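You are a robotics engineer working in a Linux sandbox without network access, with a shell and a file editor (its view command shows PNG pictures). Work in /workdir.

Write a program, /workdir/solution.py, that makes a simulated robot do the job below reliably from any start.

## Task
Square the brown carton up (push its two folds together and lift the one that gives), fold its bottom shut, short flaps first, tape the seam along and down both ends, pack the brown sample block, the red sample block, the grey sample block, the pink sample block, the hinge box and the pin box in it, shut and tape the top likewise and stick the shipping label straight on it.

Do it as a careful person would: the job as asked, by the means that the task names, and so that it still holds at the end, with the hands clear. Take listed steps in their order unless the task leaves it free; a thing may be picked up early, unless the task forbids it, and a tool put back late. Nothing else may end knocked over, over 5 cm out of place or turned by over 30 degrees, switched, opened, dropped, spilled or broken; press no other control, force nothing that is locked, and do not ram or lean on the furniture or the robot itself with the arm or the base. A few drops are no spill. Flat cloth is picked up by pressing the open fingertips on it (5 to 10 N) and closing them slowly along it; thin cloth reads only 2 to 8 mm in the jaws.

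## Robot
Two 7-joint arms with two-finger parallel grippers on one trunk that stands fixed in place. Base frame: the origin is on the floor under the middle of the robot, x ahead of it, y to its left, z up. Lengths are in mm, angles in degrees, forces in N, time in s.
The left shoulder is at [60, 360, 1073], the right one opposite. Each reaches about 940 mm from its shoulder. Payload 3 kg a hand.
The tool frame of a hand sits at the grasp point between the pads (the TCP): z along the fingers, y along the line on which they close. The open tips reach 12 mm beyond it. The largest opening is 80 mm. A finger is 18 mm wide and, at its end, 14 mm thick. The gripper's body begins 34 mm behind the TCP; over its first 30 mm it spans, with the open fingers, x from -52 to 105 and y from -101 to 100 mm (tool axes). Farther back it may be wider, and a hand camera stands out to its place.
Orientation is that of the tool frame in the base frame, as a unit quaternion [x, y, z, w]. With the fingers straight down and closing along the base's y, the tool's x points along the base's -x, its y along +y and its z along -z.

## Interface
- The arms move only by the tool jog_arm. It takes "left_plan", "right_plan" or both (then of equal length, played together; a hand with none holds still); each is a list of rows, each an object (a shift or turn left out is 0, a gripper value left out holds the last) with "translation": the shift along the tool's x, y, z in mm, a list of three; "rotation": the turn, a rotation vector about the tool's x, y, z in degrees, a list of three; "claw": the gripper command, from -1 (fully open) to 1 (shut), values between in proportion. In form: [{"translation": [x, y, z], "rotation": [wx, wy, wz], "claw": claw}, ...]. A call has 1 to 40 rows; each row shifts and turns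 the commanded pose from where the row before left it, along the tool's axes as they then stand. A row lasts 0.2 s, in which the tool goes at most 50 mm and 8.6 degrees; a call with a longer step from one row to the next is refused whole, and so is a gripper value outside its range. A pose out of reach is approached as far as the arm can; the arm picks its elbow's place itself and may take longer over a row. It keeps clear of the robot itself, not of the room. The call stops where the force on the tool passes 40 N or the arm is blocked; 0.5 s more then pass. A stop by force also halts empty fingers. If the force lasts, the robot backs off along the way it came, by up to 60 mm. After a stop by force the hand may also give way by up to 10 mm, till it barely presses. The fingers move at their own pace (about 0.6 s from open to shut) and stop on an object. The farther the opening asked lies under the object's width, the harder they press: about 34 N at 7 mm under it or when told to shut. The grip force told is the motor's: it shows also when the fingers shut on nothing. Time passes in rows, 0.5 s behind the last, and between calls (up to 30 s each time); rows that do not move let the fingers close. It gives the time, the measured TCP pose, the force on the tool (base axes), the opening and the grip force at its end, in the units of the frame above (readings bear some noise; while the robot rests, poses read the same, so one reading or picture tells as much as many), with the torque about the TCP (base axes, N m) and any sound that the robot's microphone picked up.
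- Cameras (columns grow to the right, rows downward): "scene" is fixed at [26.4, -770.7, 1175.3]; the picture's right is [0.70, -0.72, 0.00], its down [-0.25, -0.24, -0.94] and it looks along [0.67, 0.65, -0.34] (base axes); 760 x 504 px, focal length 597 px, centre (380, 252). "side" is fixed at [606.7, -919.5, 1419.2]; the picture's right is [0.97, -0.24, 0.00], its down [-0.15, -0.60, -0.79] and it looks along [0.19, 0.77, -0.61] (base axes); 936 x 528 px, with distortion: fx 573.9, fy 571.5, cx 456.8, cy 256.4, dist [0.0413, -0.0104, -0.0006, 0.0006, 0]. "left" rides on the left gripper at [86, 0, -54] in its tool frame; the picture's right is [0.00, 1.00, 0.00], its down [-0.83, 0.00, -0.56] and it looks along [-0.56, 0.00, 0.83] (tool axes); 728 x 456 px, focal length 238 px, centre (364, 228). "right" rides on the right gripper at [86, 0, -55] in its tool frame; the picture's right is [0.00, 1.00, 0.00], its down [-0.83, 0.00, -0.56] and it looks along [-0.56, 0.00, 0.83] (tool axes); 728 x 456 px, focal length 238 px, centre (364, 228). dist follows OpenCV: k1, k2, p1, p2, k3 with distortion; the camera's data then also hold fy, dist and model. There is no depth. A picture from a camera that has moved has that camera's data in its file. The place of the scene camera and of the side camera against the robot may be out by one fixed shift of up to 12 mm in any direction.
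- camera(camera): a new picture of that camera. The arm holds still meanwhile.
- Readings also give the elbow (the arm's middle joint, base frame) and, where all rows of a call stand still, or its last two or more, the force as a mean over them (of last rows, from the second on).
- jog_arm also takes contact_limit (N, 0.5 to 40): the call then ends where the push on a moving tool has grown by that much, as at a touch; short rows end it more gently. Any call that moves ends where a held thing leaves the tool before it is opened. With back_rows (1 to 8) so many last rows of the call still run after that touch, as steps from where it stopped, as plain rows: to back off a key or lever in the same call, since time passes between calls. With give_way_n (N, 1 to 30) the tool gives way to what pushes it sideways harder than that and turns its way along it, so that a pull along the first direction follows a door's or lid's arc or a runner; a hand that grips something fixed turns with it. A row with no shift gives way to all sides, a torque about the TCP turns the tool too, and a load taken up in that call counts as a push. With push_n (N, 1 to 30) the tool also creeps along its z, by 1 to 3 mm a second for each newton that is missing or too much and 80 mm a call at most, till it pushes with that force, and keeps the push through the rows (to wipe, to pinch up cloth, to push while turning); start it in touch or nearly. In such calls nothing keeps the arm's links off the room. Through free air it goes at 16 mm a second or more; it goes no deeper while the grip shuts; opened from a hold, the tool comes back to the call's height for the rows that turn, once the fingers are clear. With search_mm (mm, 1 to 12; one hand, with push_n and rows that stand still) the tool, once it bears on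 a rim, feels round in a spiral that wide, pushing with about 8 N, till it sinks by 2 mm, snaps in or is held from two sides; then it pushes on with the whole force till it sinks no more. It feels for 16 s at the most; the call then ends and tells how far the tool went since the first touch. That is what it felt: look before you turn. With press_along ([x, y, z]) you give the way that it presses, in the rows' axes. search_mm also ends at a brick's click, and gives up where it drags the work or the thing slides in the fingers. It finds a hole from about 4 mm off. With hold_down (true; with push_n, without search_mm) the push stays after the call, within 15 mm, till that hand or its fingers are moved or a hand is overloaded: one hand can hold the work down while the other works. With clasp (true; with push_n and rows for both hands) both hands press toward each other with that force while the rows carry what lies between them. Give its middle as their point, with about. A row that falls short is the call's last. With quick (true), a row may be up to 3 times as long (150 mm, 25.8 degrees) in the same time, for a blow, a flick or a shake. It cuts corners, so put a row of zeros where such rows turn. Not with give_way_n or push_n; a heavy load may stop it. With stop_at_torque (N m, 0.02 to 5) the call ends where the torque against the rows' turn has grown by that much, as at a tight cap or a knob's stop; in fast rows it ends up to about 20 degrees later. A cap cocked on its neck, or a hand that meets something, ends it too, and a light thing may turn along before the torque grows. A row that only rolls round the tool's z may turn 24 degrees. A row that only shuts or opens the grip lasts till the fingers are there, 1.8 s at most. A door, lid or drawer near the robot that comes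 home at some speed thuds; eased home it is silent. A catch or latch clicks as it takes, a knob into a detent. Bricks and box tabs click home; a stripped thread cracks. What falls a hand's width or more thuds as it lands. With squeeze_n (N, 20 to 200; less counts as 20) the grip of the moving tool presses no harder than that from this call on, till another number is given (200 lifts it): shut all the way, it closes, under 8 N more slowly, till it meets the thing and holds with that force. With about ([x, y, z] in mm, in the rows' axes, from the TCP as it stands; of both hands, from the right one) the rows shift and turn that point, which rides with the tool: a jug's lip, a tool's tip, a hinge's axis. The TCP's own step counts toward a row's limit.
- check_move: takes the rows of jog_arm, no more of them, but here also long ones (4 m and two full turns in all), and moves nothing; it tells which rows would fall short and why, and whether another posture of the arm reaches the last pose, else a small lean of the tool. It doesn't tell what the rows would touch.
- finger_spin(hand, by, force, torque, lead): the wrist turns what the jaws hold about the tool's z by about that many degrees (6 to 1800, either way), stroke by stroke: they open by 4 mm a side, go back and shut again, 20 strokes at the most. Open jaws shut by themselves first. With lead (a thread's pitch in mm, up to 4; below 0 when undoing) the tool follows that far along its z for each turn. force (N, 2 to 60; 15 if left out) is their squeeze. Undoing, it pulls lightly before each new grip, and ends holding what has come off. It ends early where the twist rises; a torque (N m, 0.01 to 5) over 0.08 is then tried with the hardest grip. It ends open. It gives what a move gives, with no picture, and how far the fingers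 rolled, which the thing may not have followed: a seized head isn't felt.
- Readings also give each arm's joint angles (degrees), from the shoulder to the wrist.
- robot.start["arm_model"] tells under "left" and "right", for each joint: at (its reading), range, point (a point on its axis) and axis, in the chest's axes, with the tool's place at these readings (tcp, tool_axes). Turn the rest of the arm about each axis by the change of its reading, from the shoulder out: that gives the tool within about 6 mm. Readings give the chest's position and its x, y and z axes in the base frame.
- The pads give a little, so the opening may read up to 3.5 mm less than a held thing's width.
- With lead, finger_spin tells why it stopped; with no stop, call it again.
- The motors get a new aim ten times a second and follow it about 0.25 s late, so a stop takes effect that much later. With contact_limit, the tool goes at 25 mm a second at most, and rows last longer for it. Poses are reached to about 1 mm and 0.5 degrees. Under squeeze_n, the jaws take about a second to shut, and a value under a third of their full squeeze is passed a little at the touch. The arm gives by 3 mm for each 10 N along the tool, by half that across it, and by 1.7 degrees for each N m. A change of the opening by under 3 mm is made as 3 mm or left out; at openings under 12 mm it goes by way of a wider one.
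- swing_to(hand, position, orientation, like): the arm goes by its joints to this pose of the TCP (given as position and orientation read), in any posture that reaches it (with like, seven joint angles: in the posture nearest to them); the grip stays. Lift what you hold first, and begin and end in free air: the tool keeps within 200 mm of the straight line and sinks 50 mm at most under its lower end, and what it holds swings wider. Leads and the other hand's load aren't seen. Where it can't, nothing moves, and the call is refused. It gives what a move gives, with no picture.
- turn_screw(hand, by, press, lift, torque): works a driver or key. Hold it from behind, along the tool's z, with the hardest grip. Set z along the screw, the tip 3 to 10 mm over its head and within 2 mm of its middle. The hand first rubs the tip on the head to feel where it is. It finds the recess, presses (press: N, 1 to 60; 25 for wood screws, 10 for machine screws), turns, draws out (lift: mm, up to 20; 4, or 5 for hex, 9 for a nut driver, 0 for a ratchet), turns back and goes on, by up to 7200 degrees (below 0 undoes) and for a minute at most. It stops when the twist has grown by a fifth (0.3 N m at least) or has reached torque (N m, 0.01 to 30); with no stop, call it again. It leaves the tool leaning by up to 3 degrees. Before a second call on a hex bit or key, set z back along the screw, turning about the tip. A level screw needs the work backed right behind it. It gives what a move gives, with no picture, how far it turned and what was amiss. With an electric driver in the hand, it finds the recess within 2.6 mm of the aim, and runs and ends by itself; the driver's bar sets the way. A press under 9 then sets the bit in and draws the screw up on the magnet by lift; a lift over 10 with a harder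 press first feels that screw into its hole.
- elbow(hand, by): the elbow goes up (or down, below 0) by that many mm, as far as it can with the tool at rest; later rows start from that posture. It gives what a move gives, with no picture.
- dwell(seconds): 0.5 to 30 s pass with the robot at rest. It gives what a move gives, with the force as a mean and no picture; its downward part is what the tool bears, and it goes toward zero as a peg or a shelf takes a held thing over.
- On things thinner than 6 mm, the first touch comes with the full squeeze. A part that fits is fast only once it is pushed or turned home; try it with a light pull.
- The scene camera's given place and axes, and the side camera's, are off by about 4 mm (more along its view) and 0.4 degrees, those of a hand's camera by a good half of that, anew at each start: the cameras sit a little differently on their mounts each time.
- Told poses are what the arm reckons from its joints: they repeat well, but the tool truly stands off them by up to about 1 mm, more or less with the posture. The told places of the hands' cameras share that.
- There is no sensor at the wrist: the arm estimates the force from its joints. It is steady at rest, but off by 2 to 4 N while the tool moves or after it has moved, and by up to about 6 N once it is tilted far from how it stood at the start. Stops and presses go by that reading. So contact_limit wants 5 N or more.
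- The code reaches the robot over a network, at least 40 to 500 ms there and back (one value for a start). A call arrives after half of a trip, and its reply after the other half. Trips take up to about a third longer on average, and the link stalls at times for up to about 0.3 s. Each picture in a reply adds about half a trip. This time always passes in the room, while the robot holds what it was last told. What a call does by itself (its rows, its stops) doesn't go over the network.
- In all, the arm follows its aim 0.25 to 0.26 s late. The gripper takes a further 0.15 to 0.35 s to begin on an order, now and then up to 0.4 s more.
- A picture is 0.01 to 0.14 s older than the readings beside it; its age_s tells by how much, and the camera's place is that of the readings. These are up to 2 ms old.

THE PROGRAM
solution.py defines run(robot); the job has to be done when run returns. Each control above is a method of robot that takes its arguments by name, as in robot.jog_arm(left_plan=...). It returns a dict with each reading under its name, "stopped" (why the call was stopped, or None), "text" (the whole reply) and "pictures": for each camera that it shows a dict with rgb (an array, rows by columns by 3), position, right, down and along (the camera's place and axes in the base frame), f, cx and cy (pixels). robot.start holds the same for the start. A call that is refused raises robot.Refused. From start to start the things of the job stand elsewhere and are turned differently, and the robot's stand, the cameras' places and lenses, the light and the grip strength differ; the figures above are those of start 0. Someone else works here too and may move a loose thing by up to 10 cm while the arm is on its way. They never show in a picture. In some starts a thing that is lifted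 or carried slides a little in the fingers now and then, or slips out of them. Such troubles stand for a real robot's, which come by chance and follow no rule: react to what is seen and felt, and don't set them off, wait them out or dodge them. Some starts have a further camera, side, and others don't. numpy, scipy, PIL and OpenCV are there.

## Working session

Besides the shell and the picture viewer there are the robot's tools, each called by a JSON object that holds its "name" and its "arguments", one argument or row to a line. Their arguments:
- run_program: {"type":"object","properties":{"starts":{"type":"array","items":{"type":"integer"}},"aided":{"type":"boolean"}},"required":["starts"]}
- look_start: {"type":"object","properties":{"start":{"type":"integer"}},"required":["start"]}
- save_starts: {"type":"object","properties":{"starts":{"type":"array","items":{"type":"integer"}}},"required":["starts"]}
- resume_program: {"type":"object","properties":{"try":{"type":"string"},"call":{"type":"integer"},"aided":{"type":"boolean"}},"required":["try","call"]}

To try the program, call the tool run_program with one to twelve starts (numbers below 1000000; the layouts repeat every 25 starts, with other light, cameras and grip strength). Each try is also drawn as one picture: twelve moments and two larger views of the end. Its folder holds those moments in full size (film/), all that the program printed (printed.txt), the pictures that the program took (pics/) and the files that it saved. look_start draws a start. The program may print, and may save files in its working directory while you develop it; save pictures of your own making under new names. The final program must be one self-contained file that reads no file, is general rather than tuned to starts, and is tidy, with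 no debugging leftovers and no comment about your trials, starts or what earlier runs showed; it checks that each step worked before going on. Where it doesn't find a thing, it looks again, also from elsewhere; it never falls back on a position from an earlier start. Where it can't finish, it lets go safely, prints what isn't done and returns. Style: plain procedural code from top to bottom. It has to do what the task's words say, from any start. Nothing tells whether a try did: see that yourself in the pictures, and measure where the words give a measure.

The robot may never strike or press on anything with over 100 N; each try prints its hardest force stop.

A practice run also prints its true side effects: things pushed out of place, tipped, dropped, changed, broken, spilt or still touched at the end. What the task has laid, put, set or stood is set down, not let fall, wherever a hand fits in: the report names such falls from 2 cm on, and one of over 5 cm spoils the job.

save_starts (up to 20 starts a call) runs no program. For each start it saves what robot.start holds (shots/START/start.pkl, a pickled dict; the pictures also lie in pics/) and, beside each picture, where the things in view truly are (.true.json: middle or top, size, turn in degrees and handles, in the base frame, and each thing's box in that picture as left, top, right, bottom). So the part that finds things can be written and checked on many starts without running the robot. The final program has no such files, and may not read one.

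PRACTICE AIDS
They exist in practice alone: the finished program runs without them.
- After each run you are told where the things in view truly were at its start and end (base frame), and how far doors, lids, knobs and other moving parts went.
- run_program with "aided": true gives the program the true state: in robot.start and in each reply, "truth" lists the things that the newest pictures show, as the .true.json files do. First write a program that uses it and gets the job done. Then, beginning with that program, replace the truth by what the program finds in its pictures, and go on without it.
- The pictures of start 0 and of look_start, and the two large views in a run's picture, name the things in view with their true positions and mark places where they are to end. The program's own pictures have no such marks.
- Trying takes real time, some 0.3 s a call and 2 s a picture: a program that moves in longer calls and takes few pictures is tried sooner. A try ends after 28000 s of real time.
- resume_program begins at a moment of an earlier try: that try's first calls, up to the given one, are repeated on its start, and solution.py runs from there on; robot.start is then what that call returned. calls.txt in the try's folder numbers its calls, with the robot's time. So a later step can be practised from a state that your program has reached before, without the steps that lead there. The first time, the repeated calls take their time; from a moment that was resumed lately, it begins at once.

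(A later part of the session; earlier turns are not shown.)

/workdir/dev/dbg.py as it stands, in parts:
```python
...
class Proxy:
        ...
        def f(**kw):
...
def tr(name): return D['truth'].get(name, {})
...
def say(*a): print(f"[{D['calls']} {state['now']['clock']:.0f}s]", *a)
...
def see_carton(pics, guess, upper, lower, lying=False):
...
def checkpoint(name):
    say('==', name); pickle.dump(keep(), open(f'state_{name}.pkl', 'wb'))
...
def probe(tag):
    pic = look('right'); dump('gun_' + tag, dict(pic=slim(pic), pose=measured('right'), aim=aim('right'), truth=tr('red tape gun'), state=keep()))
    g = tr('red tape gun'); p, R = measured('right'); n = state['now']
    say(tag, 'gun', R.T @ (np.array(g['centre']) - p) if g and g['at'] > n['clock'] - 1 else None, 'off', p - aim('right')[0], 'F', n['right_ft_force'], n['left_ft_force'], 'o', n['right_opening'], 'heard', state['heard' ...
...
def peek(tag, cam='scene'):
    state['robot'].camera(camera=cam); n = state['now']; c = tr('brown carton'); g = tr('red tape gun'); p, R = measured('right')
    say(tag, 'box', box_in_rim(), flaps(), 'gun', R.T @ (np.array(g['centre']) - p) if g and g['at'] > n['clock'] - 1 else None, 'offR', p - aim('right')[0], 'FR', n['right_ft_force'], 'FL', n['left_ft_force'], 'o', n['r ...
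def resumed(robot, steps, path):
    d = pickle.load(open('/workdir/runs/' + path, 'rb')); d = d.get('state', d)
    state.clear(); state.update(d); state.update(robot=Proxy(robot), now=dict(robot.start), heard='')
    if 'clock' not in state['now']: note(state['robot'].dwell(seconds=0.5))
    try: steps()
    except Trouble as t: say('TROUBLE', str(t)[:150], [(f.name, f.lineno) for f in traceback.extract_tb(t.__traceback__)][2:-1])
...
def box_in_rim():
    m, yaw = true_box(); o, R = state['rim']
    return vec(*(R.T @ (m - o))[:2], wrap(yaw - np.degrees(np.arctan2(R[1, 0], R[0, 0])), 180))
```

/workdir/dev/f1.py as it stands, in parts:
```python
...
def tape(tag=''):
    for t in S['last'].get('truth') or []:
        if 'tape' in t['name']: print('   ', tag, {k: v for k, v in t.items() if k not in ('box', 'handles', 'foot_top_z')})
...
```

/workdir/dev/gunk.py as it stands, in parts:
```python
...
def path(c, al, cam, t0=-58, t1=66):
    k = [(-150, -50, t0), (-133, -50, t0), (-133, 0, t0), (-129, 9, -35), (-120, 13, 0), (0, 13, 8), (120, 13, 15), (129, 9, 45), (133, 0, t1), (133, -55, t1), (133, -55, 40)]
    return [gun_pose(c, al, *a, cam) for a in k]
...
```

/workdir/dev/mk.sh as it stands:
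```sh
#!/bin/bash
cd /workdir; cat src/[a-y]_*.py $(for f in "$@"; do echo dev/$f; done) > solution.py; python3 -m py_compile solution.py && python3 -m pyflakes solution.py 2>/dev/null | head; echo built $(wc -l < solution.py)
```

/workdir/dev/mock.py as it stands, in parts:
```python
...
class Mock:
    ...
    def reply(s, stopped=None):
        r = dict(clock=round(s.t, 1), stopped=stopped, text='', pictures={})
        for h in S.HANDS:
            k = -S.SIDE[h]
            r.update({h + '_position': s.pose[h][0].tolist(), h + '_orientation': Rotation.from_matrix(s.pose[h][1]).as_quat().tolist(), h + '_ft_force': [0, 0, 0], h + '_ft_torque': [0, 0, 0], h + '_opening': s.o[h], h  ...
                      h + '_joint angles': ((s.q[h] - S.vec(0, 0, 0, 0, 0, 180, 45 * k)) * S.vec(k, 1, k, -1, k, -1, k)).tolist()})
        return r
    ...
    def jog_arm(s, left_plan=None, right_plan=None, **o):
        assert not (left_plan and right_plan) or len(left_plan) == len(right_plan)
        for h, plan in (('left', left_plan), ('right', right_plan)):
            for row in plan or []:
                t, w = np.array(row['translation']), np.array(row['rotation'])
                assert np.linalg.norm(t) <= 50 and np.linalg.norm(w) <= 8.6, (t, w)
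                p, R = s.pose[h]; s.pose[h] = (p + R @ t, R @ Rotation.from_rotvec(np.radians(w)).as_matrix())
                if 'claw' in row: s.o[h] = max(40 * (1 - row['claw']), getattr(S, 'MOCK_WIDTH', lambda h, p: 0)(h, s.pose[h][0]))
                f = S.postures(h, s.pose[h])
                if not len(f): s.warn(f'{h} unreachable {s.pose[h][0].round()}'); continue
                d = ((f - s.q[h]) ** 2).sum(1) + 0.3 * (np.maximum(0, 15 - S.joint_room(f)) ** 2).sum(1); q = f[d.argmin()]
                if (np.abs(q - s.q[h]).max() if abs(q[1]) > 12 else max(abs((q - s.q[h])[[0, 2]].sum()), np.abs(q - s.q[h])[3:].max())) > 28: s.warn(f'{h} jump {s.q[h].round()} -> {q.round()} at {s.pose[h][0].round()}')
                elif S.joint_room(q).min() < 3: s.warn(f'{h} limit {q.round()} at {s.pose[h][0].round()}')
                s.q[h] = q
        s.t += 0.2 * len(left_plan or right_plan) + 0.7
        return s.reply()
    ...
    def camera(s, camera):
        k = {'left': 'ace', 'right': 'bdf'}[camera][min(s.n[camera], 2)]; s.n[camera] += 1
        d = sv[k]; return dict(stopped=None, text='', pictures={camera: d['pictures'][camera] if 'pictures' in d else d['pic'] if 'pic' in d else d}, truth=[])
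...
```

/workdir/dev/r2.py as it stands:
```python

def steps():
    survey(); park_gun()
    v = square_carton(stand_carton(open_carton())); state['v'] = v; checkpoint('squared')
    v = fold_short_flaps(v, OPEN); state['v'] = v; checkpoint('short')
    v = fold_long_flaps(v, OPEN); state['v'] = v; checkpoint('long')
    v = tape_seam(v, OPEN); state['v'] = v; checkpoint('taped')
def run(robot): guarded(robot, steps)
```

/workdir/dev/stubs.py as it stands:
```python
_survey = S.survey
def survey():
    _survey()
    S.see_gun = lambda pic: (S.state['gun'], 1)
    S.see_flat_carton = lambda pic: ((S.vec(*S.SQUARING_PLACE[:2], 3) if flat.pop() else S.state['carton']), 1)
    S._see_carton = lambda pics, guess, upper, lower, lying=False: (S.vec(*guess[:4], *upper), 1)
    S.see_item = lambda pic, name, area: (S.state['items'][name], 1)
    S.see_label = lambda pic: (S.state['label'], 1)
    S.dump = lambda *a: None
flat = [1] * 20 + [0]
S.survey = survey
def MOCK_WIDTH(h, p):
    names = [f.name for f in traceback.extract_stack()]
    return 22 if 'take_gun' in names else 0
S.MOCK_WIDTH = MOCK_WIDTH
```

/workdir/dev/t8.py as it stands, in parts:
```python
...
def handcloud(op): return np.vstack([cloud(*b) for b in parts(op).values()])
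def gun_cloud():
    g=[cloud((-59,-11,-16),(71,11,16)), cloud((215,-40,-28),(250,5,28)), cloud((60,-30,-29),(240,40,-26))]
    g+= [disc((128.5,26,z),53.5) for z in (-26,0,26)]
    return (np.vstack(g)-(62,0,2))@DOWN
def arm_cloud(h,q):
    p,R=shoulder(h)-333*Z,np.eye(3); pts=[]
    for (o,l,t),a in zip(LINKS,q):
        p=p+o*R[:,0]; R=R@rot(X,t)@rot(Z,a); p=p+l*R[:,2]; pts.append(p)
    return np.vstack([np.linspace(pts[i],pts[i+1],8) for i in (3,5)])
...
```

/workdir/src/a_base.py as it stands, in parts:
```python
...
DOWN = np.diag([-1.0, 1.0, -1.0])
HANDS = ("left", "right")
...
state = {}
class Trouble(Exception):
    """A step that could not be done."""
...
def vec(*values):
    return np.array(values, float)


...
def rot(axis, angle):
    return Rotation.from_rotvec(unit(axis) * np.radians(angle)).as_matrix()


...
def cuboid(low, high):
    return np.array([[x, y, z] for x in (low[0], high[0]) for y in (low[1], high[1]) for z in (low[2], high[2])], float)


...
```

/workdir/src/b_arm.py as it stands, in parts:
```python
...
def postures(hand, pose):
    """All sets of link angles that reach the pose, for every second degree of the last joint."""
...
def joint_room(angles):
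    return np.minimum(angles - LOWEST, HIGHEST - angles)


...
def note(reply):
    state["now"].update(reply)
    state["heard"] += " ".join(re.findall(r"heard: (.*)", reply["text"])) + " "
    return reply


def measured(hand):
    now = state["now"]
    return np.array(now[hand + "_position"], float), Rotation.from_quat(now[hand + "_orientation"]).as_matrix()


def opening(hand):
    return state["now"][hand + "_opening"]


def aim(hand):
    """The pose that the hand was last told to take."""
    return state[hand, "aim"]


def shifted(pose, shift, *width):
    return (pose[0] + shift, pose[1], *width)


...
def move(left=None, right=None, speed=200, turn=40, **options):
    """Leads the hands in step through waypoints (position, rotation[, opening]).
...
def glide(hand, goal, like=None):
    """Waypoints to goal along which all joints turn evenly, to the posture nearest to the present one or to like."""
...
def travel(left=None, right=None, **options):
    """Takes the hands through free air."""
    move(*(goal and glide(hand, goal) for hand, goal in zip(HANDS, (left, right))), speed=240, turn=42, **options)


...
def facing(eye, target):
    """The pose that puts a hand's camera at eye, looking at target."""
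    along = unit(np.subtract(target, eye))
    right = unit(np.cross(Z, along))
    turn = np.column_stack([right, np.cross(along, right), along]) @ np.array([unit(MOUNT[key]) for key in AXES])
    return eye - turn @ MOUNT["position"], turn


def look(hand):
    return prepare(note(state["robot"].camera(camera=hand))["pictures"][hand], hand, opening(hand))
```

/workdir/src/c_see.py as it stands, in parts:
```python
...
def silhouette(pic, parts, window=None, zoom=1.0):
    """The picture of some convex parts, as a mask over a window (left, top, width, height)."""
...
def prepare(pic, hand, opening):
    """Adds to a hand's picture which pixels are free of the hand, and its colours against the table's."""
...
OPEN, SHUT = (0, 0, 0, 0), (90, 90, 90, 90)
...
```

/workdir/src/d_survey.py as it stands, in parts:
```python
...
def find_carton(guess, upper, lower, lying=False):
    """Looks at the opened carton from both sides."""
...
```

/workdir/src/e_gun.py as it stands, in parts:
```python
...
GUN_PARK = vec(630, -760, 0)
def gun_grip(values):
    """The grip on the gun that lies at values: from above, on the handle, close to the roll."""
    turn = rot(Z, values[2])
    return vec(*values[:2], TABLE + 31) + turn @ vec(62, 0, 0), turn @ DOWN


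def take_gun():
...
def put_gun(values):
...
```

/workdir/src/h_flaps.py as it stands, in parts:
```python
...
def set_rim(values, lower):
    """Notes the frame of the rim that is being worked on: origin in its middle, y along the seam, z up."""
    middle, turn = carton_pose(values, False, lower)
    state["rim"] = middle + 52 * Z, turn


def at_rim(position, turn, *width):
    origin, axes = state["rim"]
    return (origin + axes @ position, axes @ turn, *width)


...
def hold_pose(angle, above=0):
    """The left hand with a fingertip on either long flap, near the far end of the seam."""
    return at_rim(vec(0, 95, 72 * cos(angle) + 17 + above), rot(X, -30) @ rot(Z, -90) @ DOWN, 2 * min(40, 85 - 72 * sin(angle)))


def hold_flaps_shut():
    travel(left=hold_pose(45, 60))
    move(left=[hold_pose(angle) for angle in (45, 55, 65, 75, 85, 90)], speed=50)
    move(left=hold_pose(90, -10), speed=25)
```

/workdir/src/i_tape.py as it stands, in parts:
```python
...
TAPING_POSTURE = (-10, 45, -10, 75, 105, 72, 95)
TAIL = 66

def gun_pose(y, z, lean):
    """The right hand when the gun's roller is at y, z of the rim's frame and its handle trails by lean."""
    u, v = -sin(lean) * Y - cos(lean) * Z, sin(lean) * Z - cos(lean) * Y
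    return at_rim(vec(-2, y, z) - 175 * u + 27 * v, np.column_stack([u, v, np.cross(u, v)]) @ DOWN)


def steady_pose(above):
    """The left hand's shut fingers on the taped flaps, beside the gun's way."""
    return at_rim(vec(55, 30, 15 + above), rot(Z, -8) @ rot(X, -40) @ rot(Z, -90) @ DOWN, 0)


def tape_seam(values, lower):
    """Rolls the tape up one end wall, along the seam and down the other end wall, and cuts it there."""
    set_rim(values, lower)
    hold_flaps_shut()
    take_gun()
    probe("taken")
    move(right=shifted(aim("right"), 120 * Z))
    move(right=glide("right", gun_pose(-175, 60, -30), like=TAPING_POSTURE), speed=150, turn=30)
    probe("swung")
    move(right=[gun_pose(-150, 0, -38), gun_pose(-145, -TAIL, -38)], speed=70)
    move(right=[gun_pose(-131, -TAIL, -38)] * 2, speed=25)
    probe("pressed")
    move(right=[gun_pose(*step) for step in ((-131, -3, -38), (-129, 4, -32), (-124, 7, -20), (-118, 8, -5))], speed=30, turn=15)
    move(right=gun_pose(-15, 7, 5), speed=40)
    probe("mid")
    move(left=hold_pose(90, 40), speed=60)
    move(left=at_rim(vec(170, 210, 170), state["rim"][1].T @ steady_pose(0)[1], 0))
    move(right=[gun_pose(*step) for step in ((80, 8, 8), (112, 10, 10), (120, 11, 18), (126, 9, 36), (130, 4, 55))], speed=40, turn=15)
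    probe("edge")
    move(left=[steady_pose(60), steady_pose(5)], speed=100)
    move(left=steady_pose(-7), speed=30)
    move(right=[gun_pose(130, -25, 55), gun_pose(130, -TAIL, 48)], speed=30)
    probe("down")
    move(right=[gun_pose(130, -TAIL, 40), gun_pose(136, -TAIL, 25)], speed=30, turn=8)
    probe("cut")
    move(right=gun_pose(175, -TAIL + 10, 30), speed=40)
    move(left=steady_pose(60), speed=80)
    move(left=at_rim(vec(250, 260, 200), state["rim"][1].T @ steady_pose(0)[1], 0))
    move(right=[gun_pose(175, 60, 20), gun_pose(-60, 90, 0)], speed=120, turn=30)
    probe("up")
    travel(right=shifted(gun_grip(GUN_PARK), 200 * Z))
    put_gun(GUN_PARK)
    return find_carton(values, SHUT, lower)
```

View /workdir/start0/pics/000_side.png

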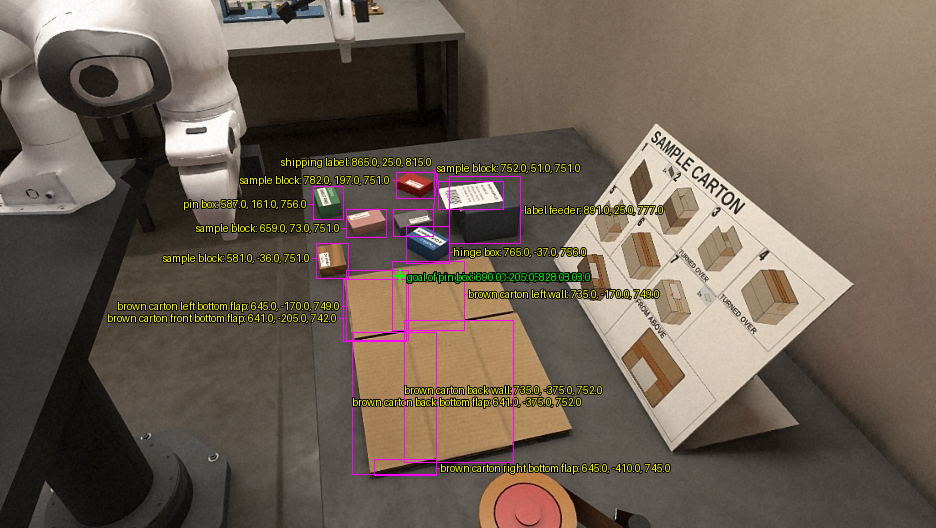

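```bash
cd /workdir && bash dev/mk.sh dbg.py r2.py && cat > dev/t9.py <<'E'
import sys; sys.path.insert(0,'/workdir'); sys.path.insert(0,'/workdir/dev')
from t8 import *
H0=handcloud(0); H=handcloud(22); G=gun_cloud()
fin=[(112,10,10),(126,9,36),(130,4,55),(130,-30,55),(130,-70,48),(136,-70,25),(160,-65,30)]
out={}
for lower in (OPEN,SHUT):
  set_rim((685,-270,50,90), lower)
  RH=cKDTree(np.vstack([H@gun_pose(*f)[1].T+gun_pose(*f)[0] for f in fin])); RG=cKDTree(np.vstack([G@gun_pose(*f)[1].T+gun_pose(*f)[0] for f in fin]))
  o,B=state['rim']
  for x,y,az,lean,spin in itertools.product((58,68),(20,50,80),(-40,-55,-70,-85),(20,30,40),(-130,-150,-180,-210,-270)):
    R=rot(Z,az)@rot(X,-lean)@rot(Z,spin+ (0))@DOWN
    P=H0@R.T; tip=P[np.linalg.norm(H0,axis=1)<25][:,2].min(); P=P+vec(x,y,2-tip)
    rest=P[np.linalg.norm(H0,axis=1)>30]; inside=(np.abs(rest[:,0])<100)&(np.abs(rest[:,1])<135)
    if inside.any() and rest[inside][:,2].min()<12: continue
    pose=at_rim(vec(x,y,2-tip),R); f=postures('left',pose); f=f[(np.abs(f[:,2])<50)&(np.abs(f[:,4])<90)]
    if not len(f): continue
    room=joint_room(f).min(1).max(); q=f[joint_room(f).min(1).argmax()]; W=np.vstack([P@B.T+o, P@B.T+o+45*Z]); A=arm_cloud('left',q)
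    out.setdefault((x,y,az,lean,spin),[]).append((round(RH.query(W)[0].min()),round(RG.query(W)[0].min()),round(RH.query(A)[0].min()),round(RG.query(A)[0].min()),round(room),round(-tip,1)))
res=[(k,v) for k,v in out.items() if len(v)==2 and min(a[4] for a in v)>22]
res.sort(key=lambda r:-min(min(a[0]-30,a[1],a[2]-100,a[3]-70) for a in r[1]))
for r in res[:16]: print(r)
E
python3 dev/t9.py
```

```text
built 943
((68, 50, -70, 40, -130), [(66, 16, 147, 126, 36, np.float64(19.4)), (66, 16, 147, 129, 29, np.float64(19.4))])
((68, 80, -70, 40, -130), [(53, 16, 146, 124, 47, np.float64(19.4)), (53, 16, 142, 123, 40, np.float64(19.4))])
((68, 80, -55, 40, -130), [(48, 12, 118, 101, 53, np.float64(19.4)), (48, 12, 113, 96, 46, np.float64(19.4))])
((68, 50, -70, 40, -150), [(59, 9, 147, 126, 36, np.float64(19.9)), (59, 9, 147, 129, 29, np.float64(19.9))])
((68, 80, -55, 40, -150), [(46, 9, 118, 101, 53, np.float64(19.9)), (46, 9, 113, 96, 46, np.float64(19.9))])
((58, 50, -70, 40, -130), [(58, 7, 138, 119, 37, np.float64(19.4)), (58, 7, 138, 121, 29, np.float64(19.4))])
((58, 80, -70, 40, -130), [(46, 7, 138, 119, 47, np.float64(19.4)), (46, 7, 132, 114, 40, np.float64(19.4))])
((68, 80, -70, 30, -130), [(49, 7, 127, 109, 46, np.float64(18.3)), (49, 7, 125, 107, 40, np.float64(18.3))])
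((68, 80, -85, 40, -130), [(63, 7, 168, 144, 33, np.float64(19.4)), (63, 7, 165, 143, 27, np.float64(19.4))])
((58, 80, -85, 40, -130), [(54, 6, 159, 138, 35, np.float64(19.4)), (54, 6, 153, 131, 28, np.float64(19.4))])
((68, 50, -55, 30, -130), [(51, 6, 113, 94, 43, np.float64(18.3)), (51, 6, 108, 89, 37, np.float64(18.3))])
((68, 50, -70, 30, -150), [(51, 6, 140, 123, 30, np.float64(18.7)), (51, 6, 131, 113, 26, np.float64(18.7))])
((58, 50, -70, 40, -150), [(50, 5, 141, 123, 37, np.float64(19.9)), (50, 5, 138, 121, 29, np.float64(19.9))])
((68, 50, -55, 30, -150), [(47, 5, 113, 94, 44, np.float64(18.7)), (47, 5, 108, 89, 37, np.float64(18.7))])
((68, 50, -70, 30, -130), [(57, 5, 140, 123, 30, np.float64(18.3)), (57, 5, 131, 113, 26, np.float64(18.3))])
((68, 50, -55, 40, -180), [(34, 4, 133, 114, 43, np.float64(18.2)), (34, 4, 126, 107, 36, np.float64(18.2))])
```

```bash
cd /workdir && sed -i 's/(-130,-150,-180,-210,-270)/(-70,-80,-90,-100,-115)/; s/(20,30,40),/(20,28,35,42),/' dev/t9.py && python3 dev/t9.py | sed 's/np.float64//g'
```

```text
((68, 80, -85, 42, -100), [(60, 22, 172, 149, 33, (16.5)), (60, 22, 167, 142, 26, (16.5))])
((68, 50, -70, 42, -115), [(56, 20, 151, 131, 36, (18.3)), (56, 20, 148, 128, 29, (18.3))])
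((68, 80, -70, 42, -115), [(53, 20, 150, 129, 47, (18.3)), (53, 20, 146, 128, 40, (18.3))])
((68, 80, -85, 42, -115), [(63, 20, 170, 146, 33, (18.3)), (63, 20, 168, 145, 26, (18.3))])
((68, 80, -85, 42, -90), [(48, 22, 168, 144, 33, (14.9)), (48, 22, 166, 142, 26, (14.9))])
((68, 80, -85, 35, -100), [(55, 15, 157, 136, 34, (16.3)), (55, 15, 151, 130, 29, (16.3))])
((68, 50, -70, 35, -115), [(54, 14, 141, 123, 35, (17.9)), (54, 14, 138, 120, 28, (17.9))])
((68, 80, -70, 35, -115), [(51, 14, 138, 119, 47, (17.9)), (51, 14, 133, 115, 40, (17.9))])
((68, 80, -85, 35, -90), [(43, 15, 157, 136, 34, (15.0)), (43, 15, 151, 129, 29, (15.0))])
((68, 80, -85, 35, -115), [(59, 13, 159, 138, 34, (17.9)), (59, 13, 153, 132, 29, (17.9))])
((58, 80, -85, 42, -100), [(50, 12, 161, 137, 34, (16.5)), (50, 12, 158, 136, 27, (16.5))])
((58, 50, -70, 42, -115), [(47, 11, 142, 123, 37, (18.3)), (47, 11, 139, 121, 29, (18.3))])
((58, 80, -85, 42, -115), [(56, 11, 162, 140, 34, (18.3)), (56, 11, 160, 138, 27, (18.3))])
((58, 80, -70, 42, -115), [(43, 10, 140, 120, 47, (18.3)), (43, 10, 136, 118, 40, (18.3))])
((68, 80, -85, 28, -100), [(51, 9, 144, 125, 35, (15.9)), (51, 9, 138, 117, 30, (15.9))])
((58, 80, -85, 42, -90), [(38, 12, 161, 138, 34, (14.9)), (38, 12, 158, 136, 27, (14.9))])
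```

```bash
cd /workdir && python3 - <<'E'
import re
p='src/h_flaps.py'; s=open(p).read()
i=s.index('def hold_flaps_shut')
s=s[:i]+'''def hold_flaps_shut(values, lower):
    """Presses both long flaps shut with the left hand, which stays there. Gives where the carton then stands."""
    set_rim(values, lower)
    travel(left=hold_pose(33, 40))
    move(left=[hold_pose(angle) for angle in (33, 38, 45, 55)], speed=50)
    for _ in range(3):
        move(left=[hold_pose(angle) for angle in (65, 75, 85, 90)], speed=50)
        move(left=hold_pose(90, -12), speed=25)
        if measured("left")[0][2] - state["rim"][0][2] < 17:
            break
    else:
        raise Trouble("the long flaps would not shut")
    travel(right=facing(at_rim(vec(-60, -300, 230), DOWN)[0], state["rim"][0]))
    values, quality = see_carton([look(hand) for hand in HANDS], values, SHUT, lower)
    if quality < 0.5:
        raise Trouble("the shut carton was not found")
    set_rim(values, lower)
    return values
'''
open(p,'w').write(s)
p='src/b_arm.py'; s=open(p).read()
s=s.replace('''def look(hand):
    return prepare(note(state["robot"].camera(camera=hand))["pictures"][hand], hand, opening(hand))
''','''def arm_shape(hand):
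    """The fingers, the gripper, the wrist and the forearm, generously."""
    position, turn = measured(hand)
    half = opening(hand) / 2
    parts = [cuboid((-13, s * (half - 4), -36), (13, s * (half + 22), 16)) for s in (1, -1)]
    parts += [cuboid((-36, -105, -108), (36, 105, -30)), cuboid((-56, -26, -100), (109, 26, -30)), cuboid((-60, -60, -290), (60, 60, -100))]
    ball = cuboid((-80, -80, -80), (80, 80, 80))
    return [part @ turn.T + position for part in parts] + [np.vstack([ball + position - 230 * turn[:, 2], ball + state["now"][hand + "_elbow"]])]


def look(hand):
    """A picture from a hand's camera, with the other arm masked out."""
    pic = prepare(note(state["robot"].camera(camera=hand))["pictures"][hand], hand, opening(hand))
    ahead = [part for part in arm_shape(HANDS[hand == "left"]) if ((part - pic["position"]) @ pic["along"]).min() > 10]
    pic["free"] *= silhouette(pic, ahead) == 0
    return pic
''')
open(p,'w').write(s)
p='src/i_tape.py'; s=open(p).read()
s=s.replace('''at_rim(vec(55, 30, 15 + above), rot(Z, -8) @ rot(X, -40) @ rot(Z, -90) @ DOWN, 0)''','''at_rim(vec(65, 60, 18 + above), rot(Z, -70) @ rot(X, -42) @ rot(Z, -115) @ DOWN, 0)''')
i=s.index('def tape_seam')
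s=s[:i]+'''def tape_seam(values, lower):
    """Rolls the tape up one end wall, along the seam and down the other end wall, and cuts it there."""
    values = hold_flaps_shut(values, lower)
    peek("held")
    take_gun()
    move(right=shifted(aim("right"), 120 * Z))
    move(right=glide("right", gun_pose(-175, 60, -30), like=TAPING_POSTURE), speed=150, turn=30)
    probe("swung")
    move(right=[gun_pose(-150, 0, -38), gun_pose(-145, -TAIL, -38)], speed=70)
    move(right=[gun_pose(-133, -TAIL, -38)] * 2, speed=25)
    peek("pressed")
    move(right=gun_pose(-133, -45, -38), speed=30)
    peek("rolled")
    move(right=[gun_pose(*step) for step in ((-132, -3, -38), (-129, 4, -32), (-124, 7, -20), (-118, 8, -5))], speed=30, turn=15)
    move(right=gun_pose(-15, 7, 5), speed=40)
    peek("mid")
    move(left=hold_pose(90, 40), speed=60)
    move(left=shifted(steady_pose(0), state["rim"][1] @ vec(130, 120, 130), 0))
    move(right=[gun_pose(*step) for step in ((80, 8, 8), (112, 10, 10), (120, 11, 18), (126, 9, 36), (130, 4, 55))], speed=40, turn=15)
    peek("edge")
    move(left=[shifted(steady_pose(40), state["rim"][1] @ (40 * X)), steady_pose(5)], speed=100)
    move(left=steady_pose(-7), speed=30)
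    peek("steady")
    move(right=[gun_pose(130, -25, 55), gun_pose(130, -70, 48)], speed=30)
    peek("down")
    move(right=[gun_pose(130, -70, 40), gun_pose(136, -70, 25)], speed=30, turn=8)
    peek("cut")
    move(right=gun_pose(175, -60, 30), speed=40)
    move(left=[shifted(steady_pose(30), state["rim"][1] @ (30 * X)), shifted(steady_pose(0), state["rim"][1] @ vec(190, 200, 170))], speed=120)
    move(right=[gun_pose(175, 60, 20), gun_pose(-60, 90, 0)], speed=120, turn=30)
    probe("up")
    travel(right=shifted(gun_grip(GUN_PARK), 200 * Z))
    put_gun(GUN_PARK)
    return find_carton(values, SHUT, lower)
'''
s=s.replace('TAIL = 66','TAIL = 62')
open(p,'w').write(s)
E
sed -i "s/h + '_grip_force': 0,/h + '_grip_force': 0, h + '_elbow': [200, 360 * S.SIDE[h], 1350],/; s/k = {'left': 'ace', 'right': 'bdf'}\[camera\]/if camera not in S.HANDS: return dict(stopped=None, text='', pictures={})\n        k = {'left': 'ace', 'right': 'bdf'}[camera]/" dev/mock.py
cat >> dev/stubs.py <<'E'
S.peek = lambda *a: None
S.probe = lambda *a: None
E
cat > dev/x1.py <<'E'

def steps():
    v = tape_seam(state['v'], OPEN); state['v'] = v; checkpoint('taped')
def run(robot): resumed(robot, steps, '042_start5/state_long.pkl')
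E
bash dev/mk.sh dbg.py r2.py && python3 dev/mock.py 13 && bash dev/mk.sh dbg.py x1.py
```

```text
built 972
[43 69s] carton [ 675. -404.    0.   46.    0.    0.    0.    0.] q1.00  
[56 100s] carton [ 645. -245.    0.   55.    0.    0.    0.    0.] q1.00  
[67 124s] carton [ 685. -270.   50.   88.    0.    0.    0.    0.] q1.00  
[67 124s] == squared
[74 144s] carton [ 685. -270.   50.   88.    0.    0.   90.   90.] q1.00  
[74 144s] == short
[81 160s] carton [ 685. -270.   50.   88.   42.   42.   90.   90.] q1.00  
[81 160s] == long
[85 168s] TROUBLE the right arm can't reach [ 815. -432. 1136.] [('tape_seam', 866), ('hold_flaps_shut', 839), ('travel', 240), ('<genexpr>', 240)]
built 968
```

```bash
cd /workdir && sed -i 's/vec(-60, -300, 230)/vec(-190, -190, 230)/' src/h_flaps.py && bash dev/mk.sh dbg.py r2.py && python3 dev/mock.py 13 | tail -n +8 && bash dev/mk.sh dbg.py x1.py
```

```text
built 972
[81 160s] == long
[88 170s] carton [ 685. -270.   50.   88.   90.   90.   90.   90.] q1.00  
   WARN ('tape_seam', 882) right limit [ -73.   97.  109. -131.   74.  200.   60.] at [ 647. -241. 1114.]
   WARN ('tape_seam', 882) right jump [ -73.   89.   98. -156.   11.  213.  108.] -> [ -93.   41.  110. -144.  131.  151.   24.] at [ 553. -162. 1108.]
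   WARN ('tape_seam', 895) right jump [ -15.   12.    4. -108.  101.  115.   94.] -> [  15.   14.  -30. -107.  104.  109.   92.] at [ 757. -356. 1185.]
[121 262s] carton [ 685. -270.   50.   88.   90.   90.   90.   90.] q1.00  
[121 262s] == taped
built 968
```

{"name": "resume_program", "arguments": {
  "try": "042_start5",
  "call": 81,
  "aided": true
}}

```text
start 5: the program ran to its end; ended at 280 s after 49 calls; force stops 0; side effects: none; picture: runs/050_start5/film.png
truly, at the start (base frame, mm): brown carton middle [737.0, -156.0, 742.0], turned -99.0 degrees; sample block middle [624.0, 94.0, 751.0], turned -86.0 degrees; brown carton inside top [693.0, -149.0, 828.0], turned -99.0 degrees; sample block middle [572.0, 218.0, 751.0], turned 78.0 degrees; sample block middle [877.0, 221.0, 751.0], turned -134.0 degrees; sample block middle [748.0, 270.0, 751.0], turned 76.0 degrees; hinge box middle [737.0, 92.0, 756.0], turned 106.0 degrees; pin box middle [665.0, 251.0, 756.0], turned -68.0 degrees; shipping label middle [907.0, 81.0, 815.0], turned -111.0 degrees; brown carton back bottom flap middle [618.0, -310.0, 752.0], turned to 0.0 degrees (shut 90.0, open 0.0); brown carton front bottom flap middle [644.0, -142.0, 742.0], turned to 0.0 degrees (shut 90.0, open 0.0); brown carton left bottom flap middle [653.0, -108.0, 749.0], turned to 0.0 degrees (shut 90.0, open 0.0); brown carton back wall middle [711.0, -324.0, 752.0], turned to 178.0 degrees (shut 90.0, open 0.0); brown carton right bottom flap middle [617.0, -345.0, 745.0], turned to -0.0 degrees (shut 90.0, open 0.0); brown carton left wall middle [742.0, -121.0, 749.0], turned to 2.0 degrees (shut 90.0, open 0.0); brown carton right wall middle [706.0, -359.0,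 745.0], turned to 2.0 degrees (shut 90.0, open 0.0)
truly, at the end (base frame, mm): brown carton middle [700.0, -343.0, 876.0], turned -27.0 degrees; sample block middle [624.0, 94.0, 751.0], turned -86.0 degrees; brown carton inside top [739.0, -265.0, 921.0], turned -27.0 degrees; sample block middle [572.0, 218.0, 751.0], turned 78.0 degrees; sample block middle [877.0, 221.0, 751.0], turned -134.0 degrees; sample block middle [748.0, 270.0, 751.0], turned 76.0 degrees; hinge box middle [737.0, 92.0, 756.0], turned 106.0 degrees; pin box middle [665.0, 251.0, 756.0], turned -68.0 degrees; shipping label middle [907.0, 81.0, 815.0], turned -111.0 degrees; brown carton left bottom flap middle [671.0, -233.0, 922.0], turned to 91.7 degrees (shut 90.0, open 0.0); brown carton front bottom flap middle [720.0, -304.0, 927.0], turned to 90.3 degrees (shut 90.0, open 0.0); brown carton left wall middle [633.0, -212.0, 876.0], turned to 87.8 degrees (shut 90.0, open 0.0); brown carton back bottom flap middle [765.0, -229.0, 927.0], turned to 90.3 degrees (shut 90.0, open 0.0); brown carton back wall middle [784.0, -191.0, 876.0], turned to 92.2 degrees (shut 90.0, open 0.0); brown carton right bottom flap middle [813.0, -301.0, 922.0], turned to 91.1 degrees (shut 90.0, open 0.0); brown carton right wall middle [851.0, -322.0, 876.0], turned to 87.8 degrees (shut 90.0, open 0.0)
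truly, parts that move: brown carton back bottom flap turns from 90 (shut) to 0 (open) degrees: 0 at the start, 0 to 90.3 on the way, 90.3 at the end; brown carton front bottom flap turns from 90 (shut) to 0 (open) degrees: 0 at the start, 0 to 90.4 on the way, 90.3 at the end; brown carton left bottom flap turns from 90 (shut) to 0 (open) degrees: 0 at the start, 0 to 92.3 on the way, 91.7 at the end; brown carton back wall turns from 90 (shut) to 0 (open) degrees: 178 at the start, 92.2 to 178 on the way, 92.2 at the end; brown carton right bottom flap turns from 90 (shut) to 0 (open) degrees: -0 at the start, -0 to 91.2 on the way, 91.1 at the end; brown carton left wall turns from 90 (shut) to 0 (open) degrees: 2 at the start, 2 to 87.8 on the way, 87.8 at the end; brown carton right wall turns from 90 (shut) to 0 (open) degrees: 2 at the start, 2 to 87.8 on the way, 87.8 at the end; brown carton left top flap turns from 90 (shut) to 0 (open) degrees: -0.3 at the start, -0.3 to -0.2 on the way, -0.2 at the end
[7 183s] carton [ 677.5 -270.9   52.3   86.2  123.5  133.4   83.6   89. ] q0.63 err[3.2 1.  1. ] yaw-39.0 bbf90 bw92 fbf90 lbf91 ltf-0 lw88 rbf91
[8 183s] held box [-2.5  5.5 -1.3] bbf90 bw92 fbf90 lbf91 ltf-0 lw88 rbf91 gun None offR [-3.2  0.2  0.3] FR [1.8, 0.9, 0.7] FL [-0.9, 2.3, 17.5] o 0.0 []
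[17 210s] swung gun [-34.8  17.9   1. ] off [-2.1 -0.6  0. ] F [4.4, -0.1, -2.8] [-1.2, 1.7, 17.6] o 22.0 heard []
[20 214s] pressed box [-3.3  4.9 -1.3] bbf90 bw92 fbf90 lbf91 ltf-0 lw88 gun [-34.5  18.2   0.6] offR [-0.8 -3.3  1.3] FR [11.5, -5.4, -2.7] FL [-1.4, 1.8, 17.8] o 22.1 []
[22 216s] rolled box [-3.3  4.9 -1.3] bbf90 bw92 fbf90 lbf91 ltf-0 lw88 gun [-34.9  18.2   0.8] offR [-0.6 -2.7  0.6] FR [9.6, -4.8, -3.9] FL [-1.1, 1.7, 17.6] o 22.2 ['rip']
[25 226s] mid box [-3.3  4.9 -1.3] bbf90 bw92 fbf90 lbf92 ltf-0 lw88 gun [-31.5  28.2   1.3] offR [-1.4  1.2  5.1] FR [6.7, -1.7, 12.3] FL [-0.2, 1.4, 16.7] o 28.2 ['rip,', 'rip', 'rip']
[30 241s] edge box [-0.9  1.8 -1.3] bbf90 bw92 fbf90 lbf92 ltf-0 lw88 rbf91 gun [-36.6  13.7   0.4] offR [-1.6  3.   1.2] FR [2.3, 1.1, 4.4] FL [-2.3, 0.1, -1.9] o 22.5 ['rip,', 'rip,', 'rip']
[33 245s] steady box [-0.1  2.4 -1.3] bbf90 btf0 bw92 fbf90 lbf92 lw88 rbf91 gun [-32.5  16.3   1.5] offR [-0.6  0.9 -1.5] FR [5.1, -1.1, -3.1] FL [-6.4, 0.8, 9.3] o 22.1 []
[35 248s] down box [ 43.3 -38.8  12.7] bbf90 btf0 bw92 fbf90 lbf92 ltf-0 lw88 rbf91 gun [-27.4  26.3   3.1] offR [-2.8  3.2  6.3] FR [-11.6, 1.7, 25.6] FL [2.8, 2.4, 5.7] o 27.9 ['rip']
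[37 252s] cut box [ 47.  -44.2  13.7] bbf90 bw92 fbf90 lbf92 ltf-0 lw88 rbf91 gun [-33.7  17.5   4. ] offR [-0.8  1.5 -1.9] FR [5.0, -0.3, -2.7] FL [-2.5, -2.9, 6.5] o 22.0 ['snap']
[41 263s] up gun [-33.9  18.2   4. ] off [-2.   0.7 -0.1] F [5.5, -0.6, -2.8] [-1.6, -0.4, -0.9] o 22.0 heard []
[49 279s] carton [ 741.3 -264.7   62.3   88.2   87.4  104.    90.    85.3] q0.80 err[-1.3  2.7  1. ] yaw-27.0 bbf90 bw92 fbf90 ftf0 lbf92 ltf-0 lw88 rbf91 rw88
[49 279s] == taped
```

View /workdir/runs/050_start5/film.png

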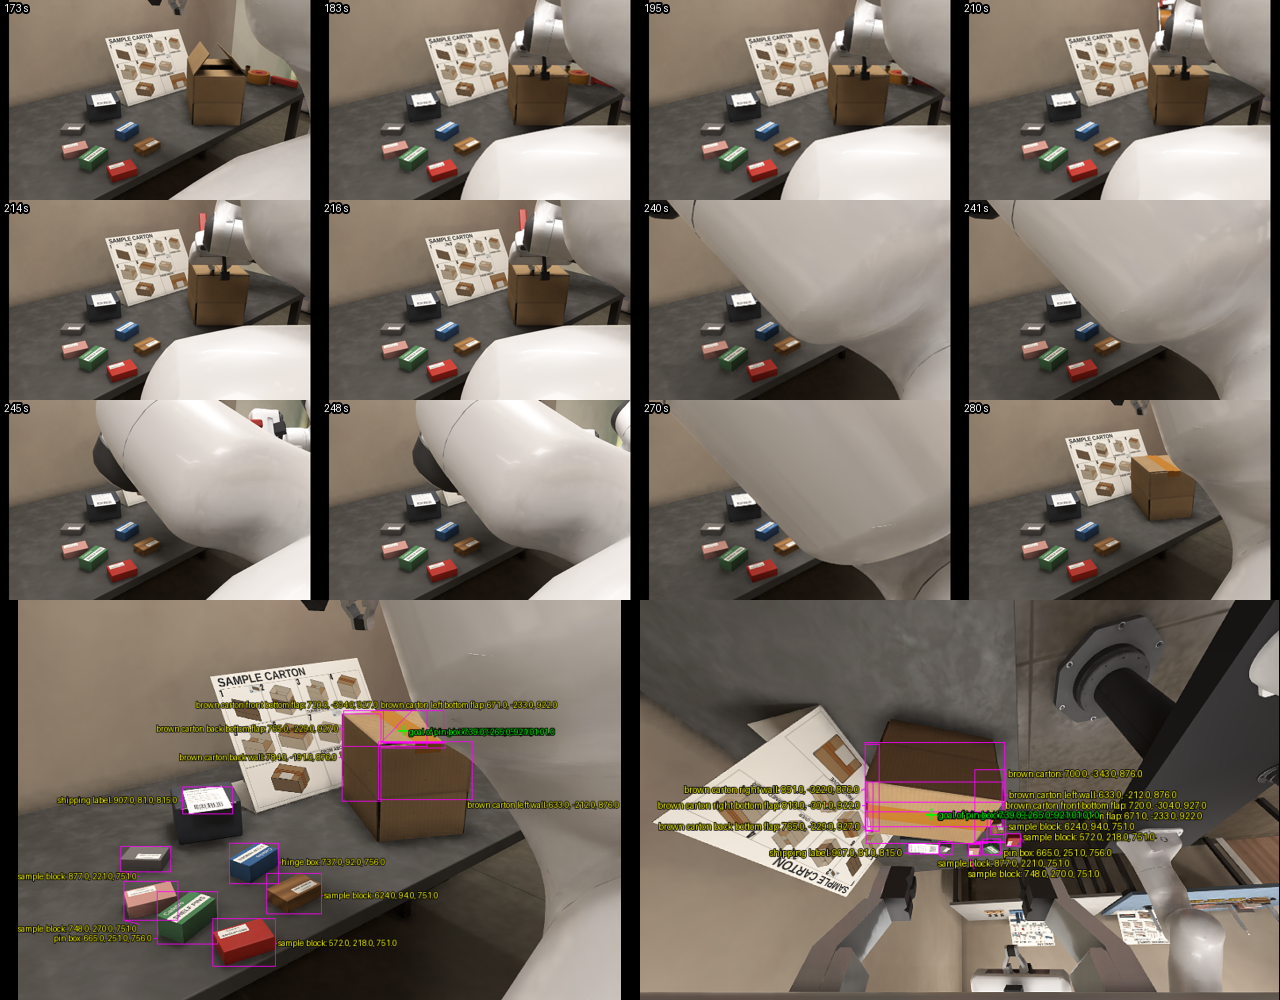

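```bash
cd /workdir && cut -c1-330 runs/050_start5/trace.txt | sed -n 14,40p; ls runs/050_start5/pics | tr '\n' ' '
```

```text
19 214.2 tape_seam [883, -436, 990] F[11.5, -5.4, -2.7] T[-0.89, -0.83, 0.56] o22.1 q[-34, 58, 28, 70, 82, 60, 89]  
21 215.6 tape_seam [883, -435, 1006] F[9.6, -4.8, -3.9] T[-0.94, -0.86, 0.53] o22.2 q[-34, 56, 28, 70, 82, 60, 91]  heard: rip
23 222.3 tape_seam [802, -373, 1112] F[11.5, -5.8, 2.5] T[-1.0, -0.77, 0.38] o22.8 q[-44, 32, 38, 98, 93, 57, 53]  heard: rip, rip
24 226.3 tape_seam [696, -288, 1118] F[6.7, -1.7, 12.3] T[-0.76, -0.4, 0.6] o28.2 q[-48, 10, 43, 124, 109, 62, 35]  heard: rip
26 228.2 tape_seam [602, -212, 984] F[0.3, -0.8, 1.5] T[0.2, 0.2, -0.09] o26.3 q[43, 36, 4, 90, -15, 25, 20]  
27 231.3 tape_seam [654, -6, 1075] F[-2.0, 0.6, -1.3] T[-0.19, -0.13, 0.0] o0.0 q[-28, 47, 69, 91, -2, 58, -103]  
28 239.9 tape_seam [476, -116, 1062] F[4.5, -0.8, 8.2] T[-1.03, -0.89, 0.7] o22.5 q[-35, -33, 59, 163, 150, 74, -13]  heard: rip, rip, rip
29 240.8 tape_seam [471, -112, 1057] F[2.3, 1.1, 4.4] T[-0.4, -0.29, 0.61] o22.5 q[-35, -34, 60, 164, 152, 74, -16]  
31 244.0 tape_seam [669, -182, 950] F[-1.4, 0.3, -2.1] T[-0.39, -0.08, -0.02] o0.0 q[5, 67, 55, 63, -10, 53, -98]  
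32 245.0 tape_seam [670, -182, 944] F[-6.4, 0.8, 9.3] T[-0.11, -0.09, 0.2] o0.0 q[5, 68, 55, 63, -10, 53, -99]  
34 248.0 tape_seam [482, -122, 1002] F[-11.6, 1.7, 25.6] T[-2.19, -2.4, -0.28] o27.9 q[-48, -17, 70, 162, 151, 78, -29]  heard: rip
36 251.8 tape_seam [529, -158, 1027] F[5.0, -0.3, -2.7] T[-0.41, 0.15, 0.51] o22.0 q[-50, -12, 61, 155, 137, 74, 3]  heard: snap
38 254.0 tape_seam [486, -125, 1033] F[4.9, -0.8, -2.8] T[-0.08, 0.24, 0.47] o22.0 q[-41, -24, 62, 162, 147, 76, 3]  
39 257.6 tape_seam [628, 90, 1115] F[-2.4, -1.6, -0.7] T[-0.13, -0.09, -0.01] o0.0 q[-49, 40, 79, 102, 3, 63, -109]  
40 262.8 tape_seam [743, -325, 1194] F[5.5, -0.6, -2.8] T[-0.21, 0.11, 0.51] o22.0 q[-51, 13, 46, 111, 100, 59, 54]  
42 269.8 tape_seam [688, -760, 970] F[0.4, 2.5, -3.9] T[-0.3, 0.49, -0.02] o22.0 q[-40, 42, 12, 72, -9, 67, -28]  
43 271.6 put_gun [688, -759, 800] F[0.2, 1.0, -1.8] T[-0.2, 0.3, 0.21] o22.0 q[-39, 56, 9, 74, -10, 51, -27]  
44 273.0 put_gun [688, -760, 773] F[-1.1, 1.4, 1.4] T[-0.37, -0.46, 0.13] o22.0 q[-39, 58, 9, 74, -10, 47, -27]  
45 274.2 put_gun [688, -759, 771] F[0.3, 1.5, 0.8] T[-0.23, 0.04, 0.19] o50.1 q[-39, 59, 9, 73, -10, 49, -27]  
46 276.2 put_gun [689, -760, 890] F[0.6, 1.7, 0.6] T[-0.16, 0.16, 0.06] o50.1 q[-39, 47, 10, 75, -8, 58, -28]  
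47 279.0 find_carton [622, -37, 1140] F[-1.7, 0.0, -0.1] T[-0.03, -0.13, 0.13] o0.0 q[-12, 24, 54, 92, -9, 60, -36] | [619, -505, 1140] F[1.1, -0.5, -0.9] T[0.0, 0.22, 0.16] o50.1 q[-54, 5, 35, 104, 15, 74, -100]  
105_right.json 105_right.png 112_left.json 112_left.png 113_right.json 113_right.png 114_scene.json 114_scene.png 116_right.json 116_right.png 125_right.json 125_right.png 128_scene.json 128_scene.png 130_scene.json 130_scene.png 133_scene.json 133_scene.png 139_scene.json 139_scene.png 142_scene.json 142_scene.png 144_scene.json 144_scene.png 146_scene.json 146_scene.png 150_right.json 150_right.png 158_left.json 158_left.png 159_right.json 159_right.png 
```

```bash
cd /workdir
python3 - <<'E'
p='/workdir/src/i_tape.py'; s=open(p).read()
i=s.index('def tape_seam')
s=s[:i]+'''def feel_with_roller(goal, axis, expected):
    """Moves the roller toward goal till it touches, and shifts the rim's frame along axis to fit that touch."""
    if not move(right=gun_pose(*goal), contact_limit=6, speed=15):
        raise Trouble("the roller did not meet the carton")
    origin, axes = state["rim"]
    way = axes @ axis
    state["rim"] = origin + way * (way @ (aim("right")[0] - gun_pose(*expected)[0])), axes
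    say('felt', way @ (aim("right")[0] - gun_pose(*expected)[0]))


def tape_seam(values, lower):
    """Rolls the tape up one end wall, along the seam and down the other end wall, and cuts it there."""
    values = hold_flaps_shut(values, lower)
    take_gun()
    move(right=shifted(aim("right"), 120 * Z))
    move(right=glide("right", gun_pose(-175, 60, -30), like=TAPING_POSTURE), speed=150, turn=30)
    probe("swung")
    checkpoint("swung")
    roll_tape()
    travel(right=shifted(gun_grip(GUN_PARK), 200 * Z))
    put_gun(GUN_PARK)
    return find_carton(values, SHUT, lower)


def roll_tape():
    move(right=[gun_pose(-155, 0, -38), gun_pose(-147, -TAIL, -38)], speed=70)
    feel_with_roller((-120, -TAIL, -38), Y, (-END, -TAIL, -38))
    move(right=[gun_pose(3 - END, -TAIL, -38)] * 2, speed=25)
    peek("pressed")
    move(right=gun_pose(3 - END, -3, -38), speed=30)
    peek("rolled")
    move(right=[gun_pose(*step) for step in ((-END, 8, -36), (-131, 18, -22), (-117, 20, -2))], speed=30, turn=18)
    feel_with_roller((-117, -2, -2), Z, (-117, TOP, -2))
    move(right=[gun_pose(-117, TOP - 2.5, -2), gun_pose(-15, TOP - 2.5, -2)], speed=40)
    peek("mid")
    move(left=hold_pose(90, 40), speed=60)
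    move(left=shifted(steady_pose(0), state["rim"][1] @ vec(130, 120, 130), 0))
    move(right=gun_pose(118, TOP - 2.5, -2), speed=40)
    peek("top")
    move(right=[gun_pose(*step) for step in ((123, TOP + 2, 5), (135, TOP + 2, 35), (END + 5, 5, 56), (END + 5, -6, 56))], speed=30, turn=18)
    peek("edge")
    move(left=[shifted(steady_pose(40), state["rim"][1] @ (40 * X)), steady_pose(5)], speed=100)
    move(left=steady_pose(-10), speed=30)
    peek("steady")
    move(right=gun_pose(END - 3.5, -8, 56), speed=20)
    peek("wall")
    move(right=gun_pose(END - 3.5, -35, 56), speed=30)
    peek("down")
    move(right=gun_pose(END - 3.5, -TAIL, 56), speed=30)
    peek("down")
    for lean, y in ((48, -3.5), (40, -3), (32, 0), (25, 3)):
        move(right=gun_pose(END + y, -TAIL - 4, lean), speed=30, turn=10)
        peek("cut")
    move(right=gun_pose(175, -60, 30), speed=40)
    move(left=[shifted(steady_pose(30), state["rim"][1] @ (30 * X)), shifted(steady_pose(0), state["rim"][1] @ vec(190, 200, 170))], speed=120)
    move(right=[gun_pose(175, 60, 20), gun_pose(-60, 90, 0)], speed=120, turn=30)
'''
s=s.replace('TAIL = 62','TAIL = 62\nEND, TOP = 136.5, 13.0')
open(p,'w').write(s)
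E
sed -i "s/^        s.t += 0.2 \* len(left_plan or right_plan) + 0.7/        s.t += 0.2 * len(left_plan or right_plan) + 0.7\n        if o.get('contact_limit') and any(f.name.startswith('feel') for f in traceback.extract_stack()):\n            for h, plan in (('left', left_plan), ('right', right_plan)):\n                if plan: d = np.array(plan[-1]['translation']); s.pose[h] = (s.pose[h][0] - 15 * s.pose[h][1] @ d \/ max(np.linalg.norm(d), 1e-6), s.pose[h][1])\n            return s.reply('as much as was asked')/" dev/mock.py
cat > dev/x1.py <<'E'

def peek(tag, cam='left'):
    state['robot'].camera(camera='right'); state['robot'].camera(camera='left'); n = state['now']; g = tr('red tape gun'); p, R = measured('right'); B = state['rim'][1]
    say(tag, 'box', box_in_rim(), 'gun', R.T @ (np.array(g['centre']) - p), 'offR', B.T @ (p - aim('right')[0]), 'FR', B.T @ n['right_ft_force'], 'FL', B.T @ n['left_ft_force'], 'o', n['right_opening'], state['heard'].split()); state['heard'] = ''
def steps():
    v = tape_seam(state['v'], OPEN); state['v'] = v; checkpoint('taped')
def run(robot): resumed(robot, steps, '042_start5/state_long.pkl')
E
bash dev/mk.sh dbg.py r2.py && python3 dev/mock.py 13 | tail -n +8 && bash dev/mk.sh dbg.py x1.py
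```

```text
built 995
[81 160s] == long
[88 170s] carton [ 685. -270.   50.   88.   90.   90.   90.   90.] q1.00  
[97 193s] == swung
[99 198s] felt 3.103845181035727e-14
[103 210s] felt 0.0
   WARN ('roll_tape', 904) right limit [ -74.   91.  100. -154.   17.  210.  110.] at [ 571. -177. 1115.]
   WARN ('roll_tape', 904) right jump [ -73.   88.   98. -156.   10.  213.  112.] -> [ -93.   40.  110. -144.  131.  151.   28.] at [ 554. -163. 1111.]
   WARN ('roll_tape', 920) right limit [-60.  94. 117. -94. 122. 212.  12.] at [ 714. -297. 1189.]
   WARN ('roll_tape', 920) right jump [-59.  89. 112. -84. 139. 213.  -2.] -> [ -77.   47.   90. -111.   73.  154.  100.] at [ 749. -326. 1194.]
[128 271s] carton [ 685. -270.   50.   88.   90.   90.   90.   90.] q1.00  
[128 271s] == taped
built 994
```

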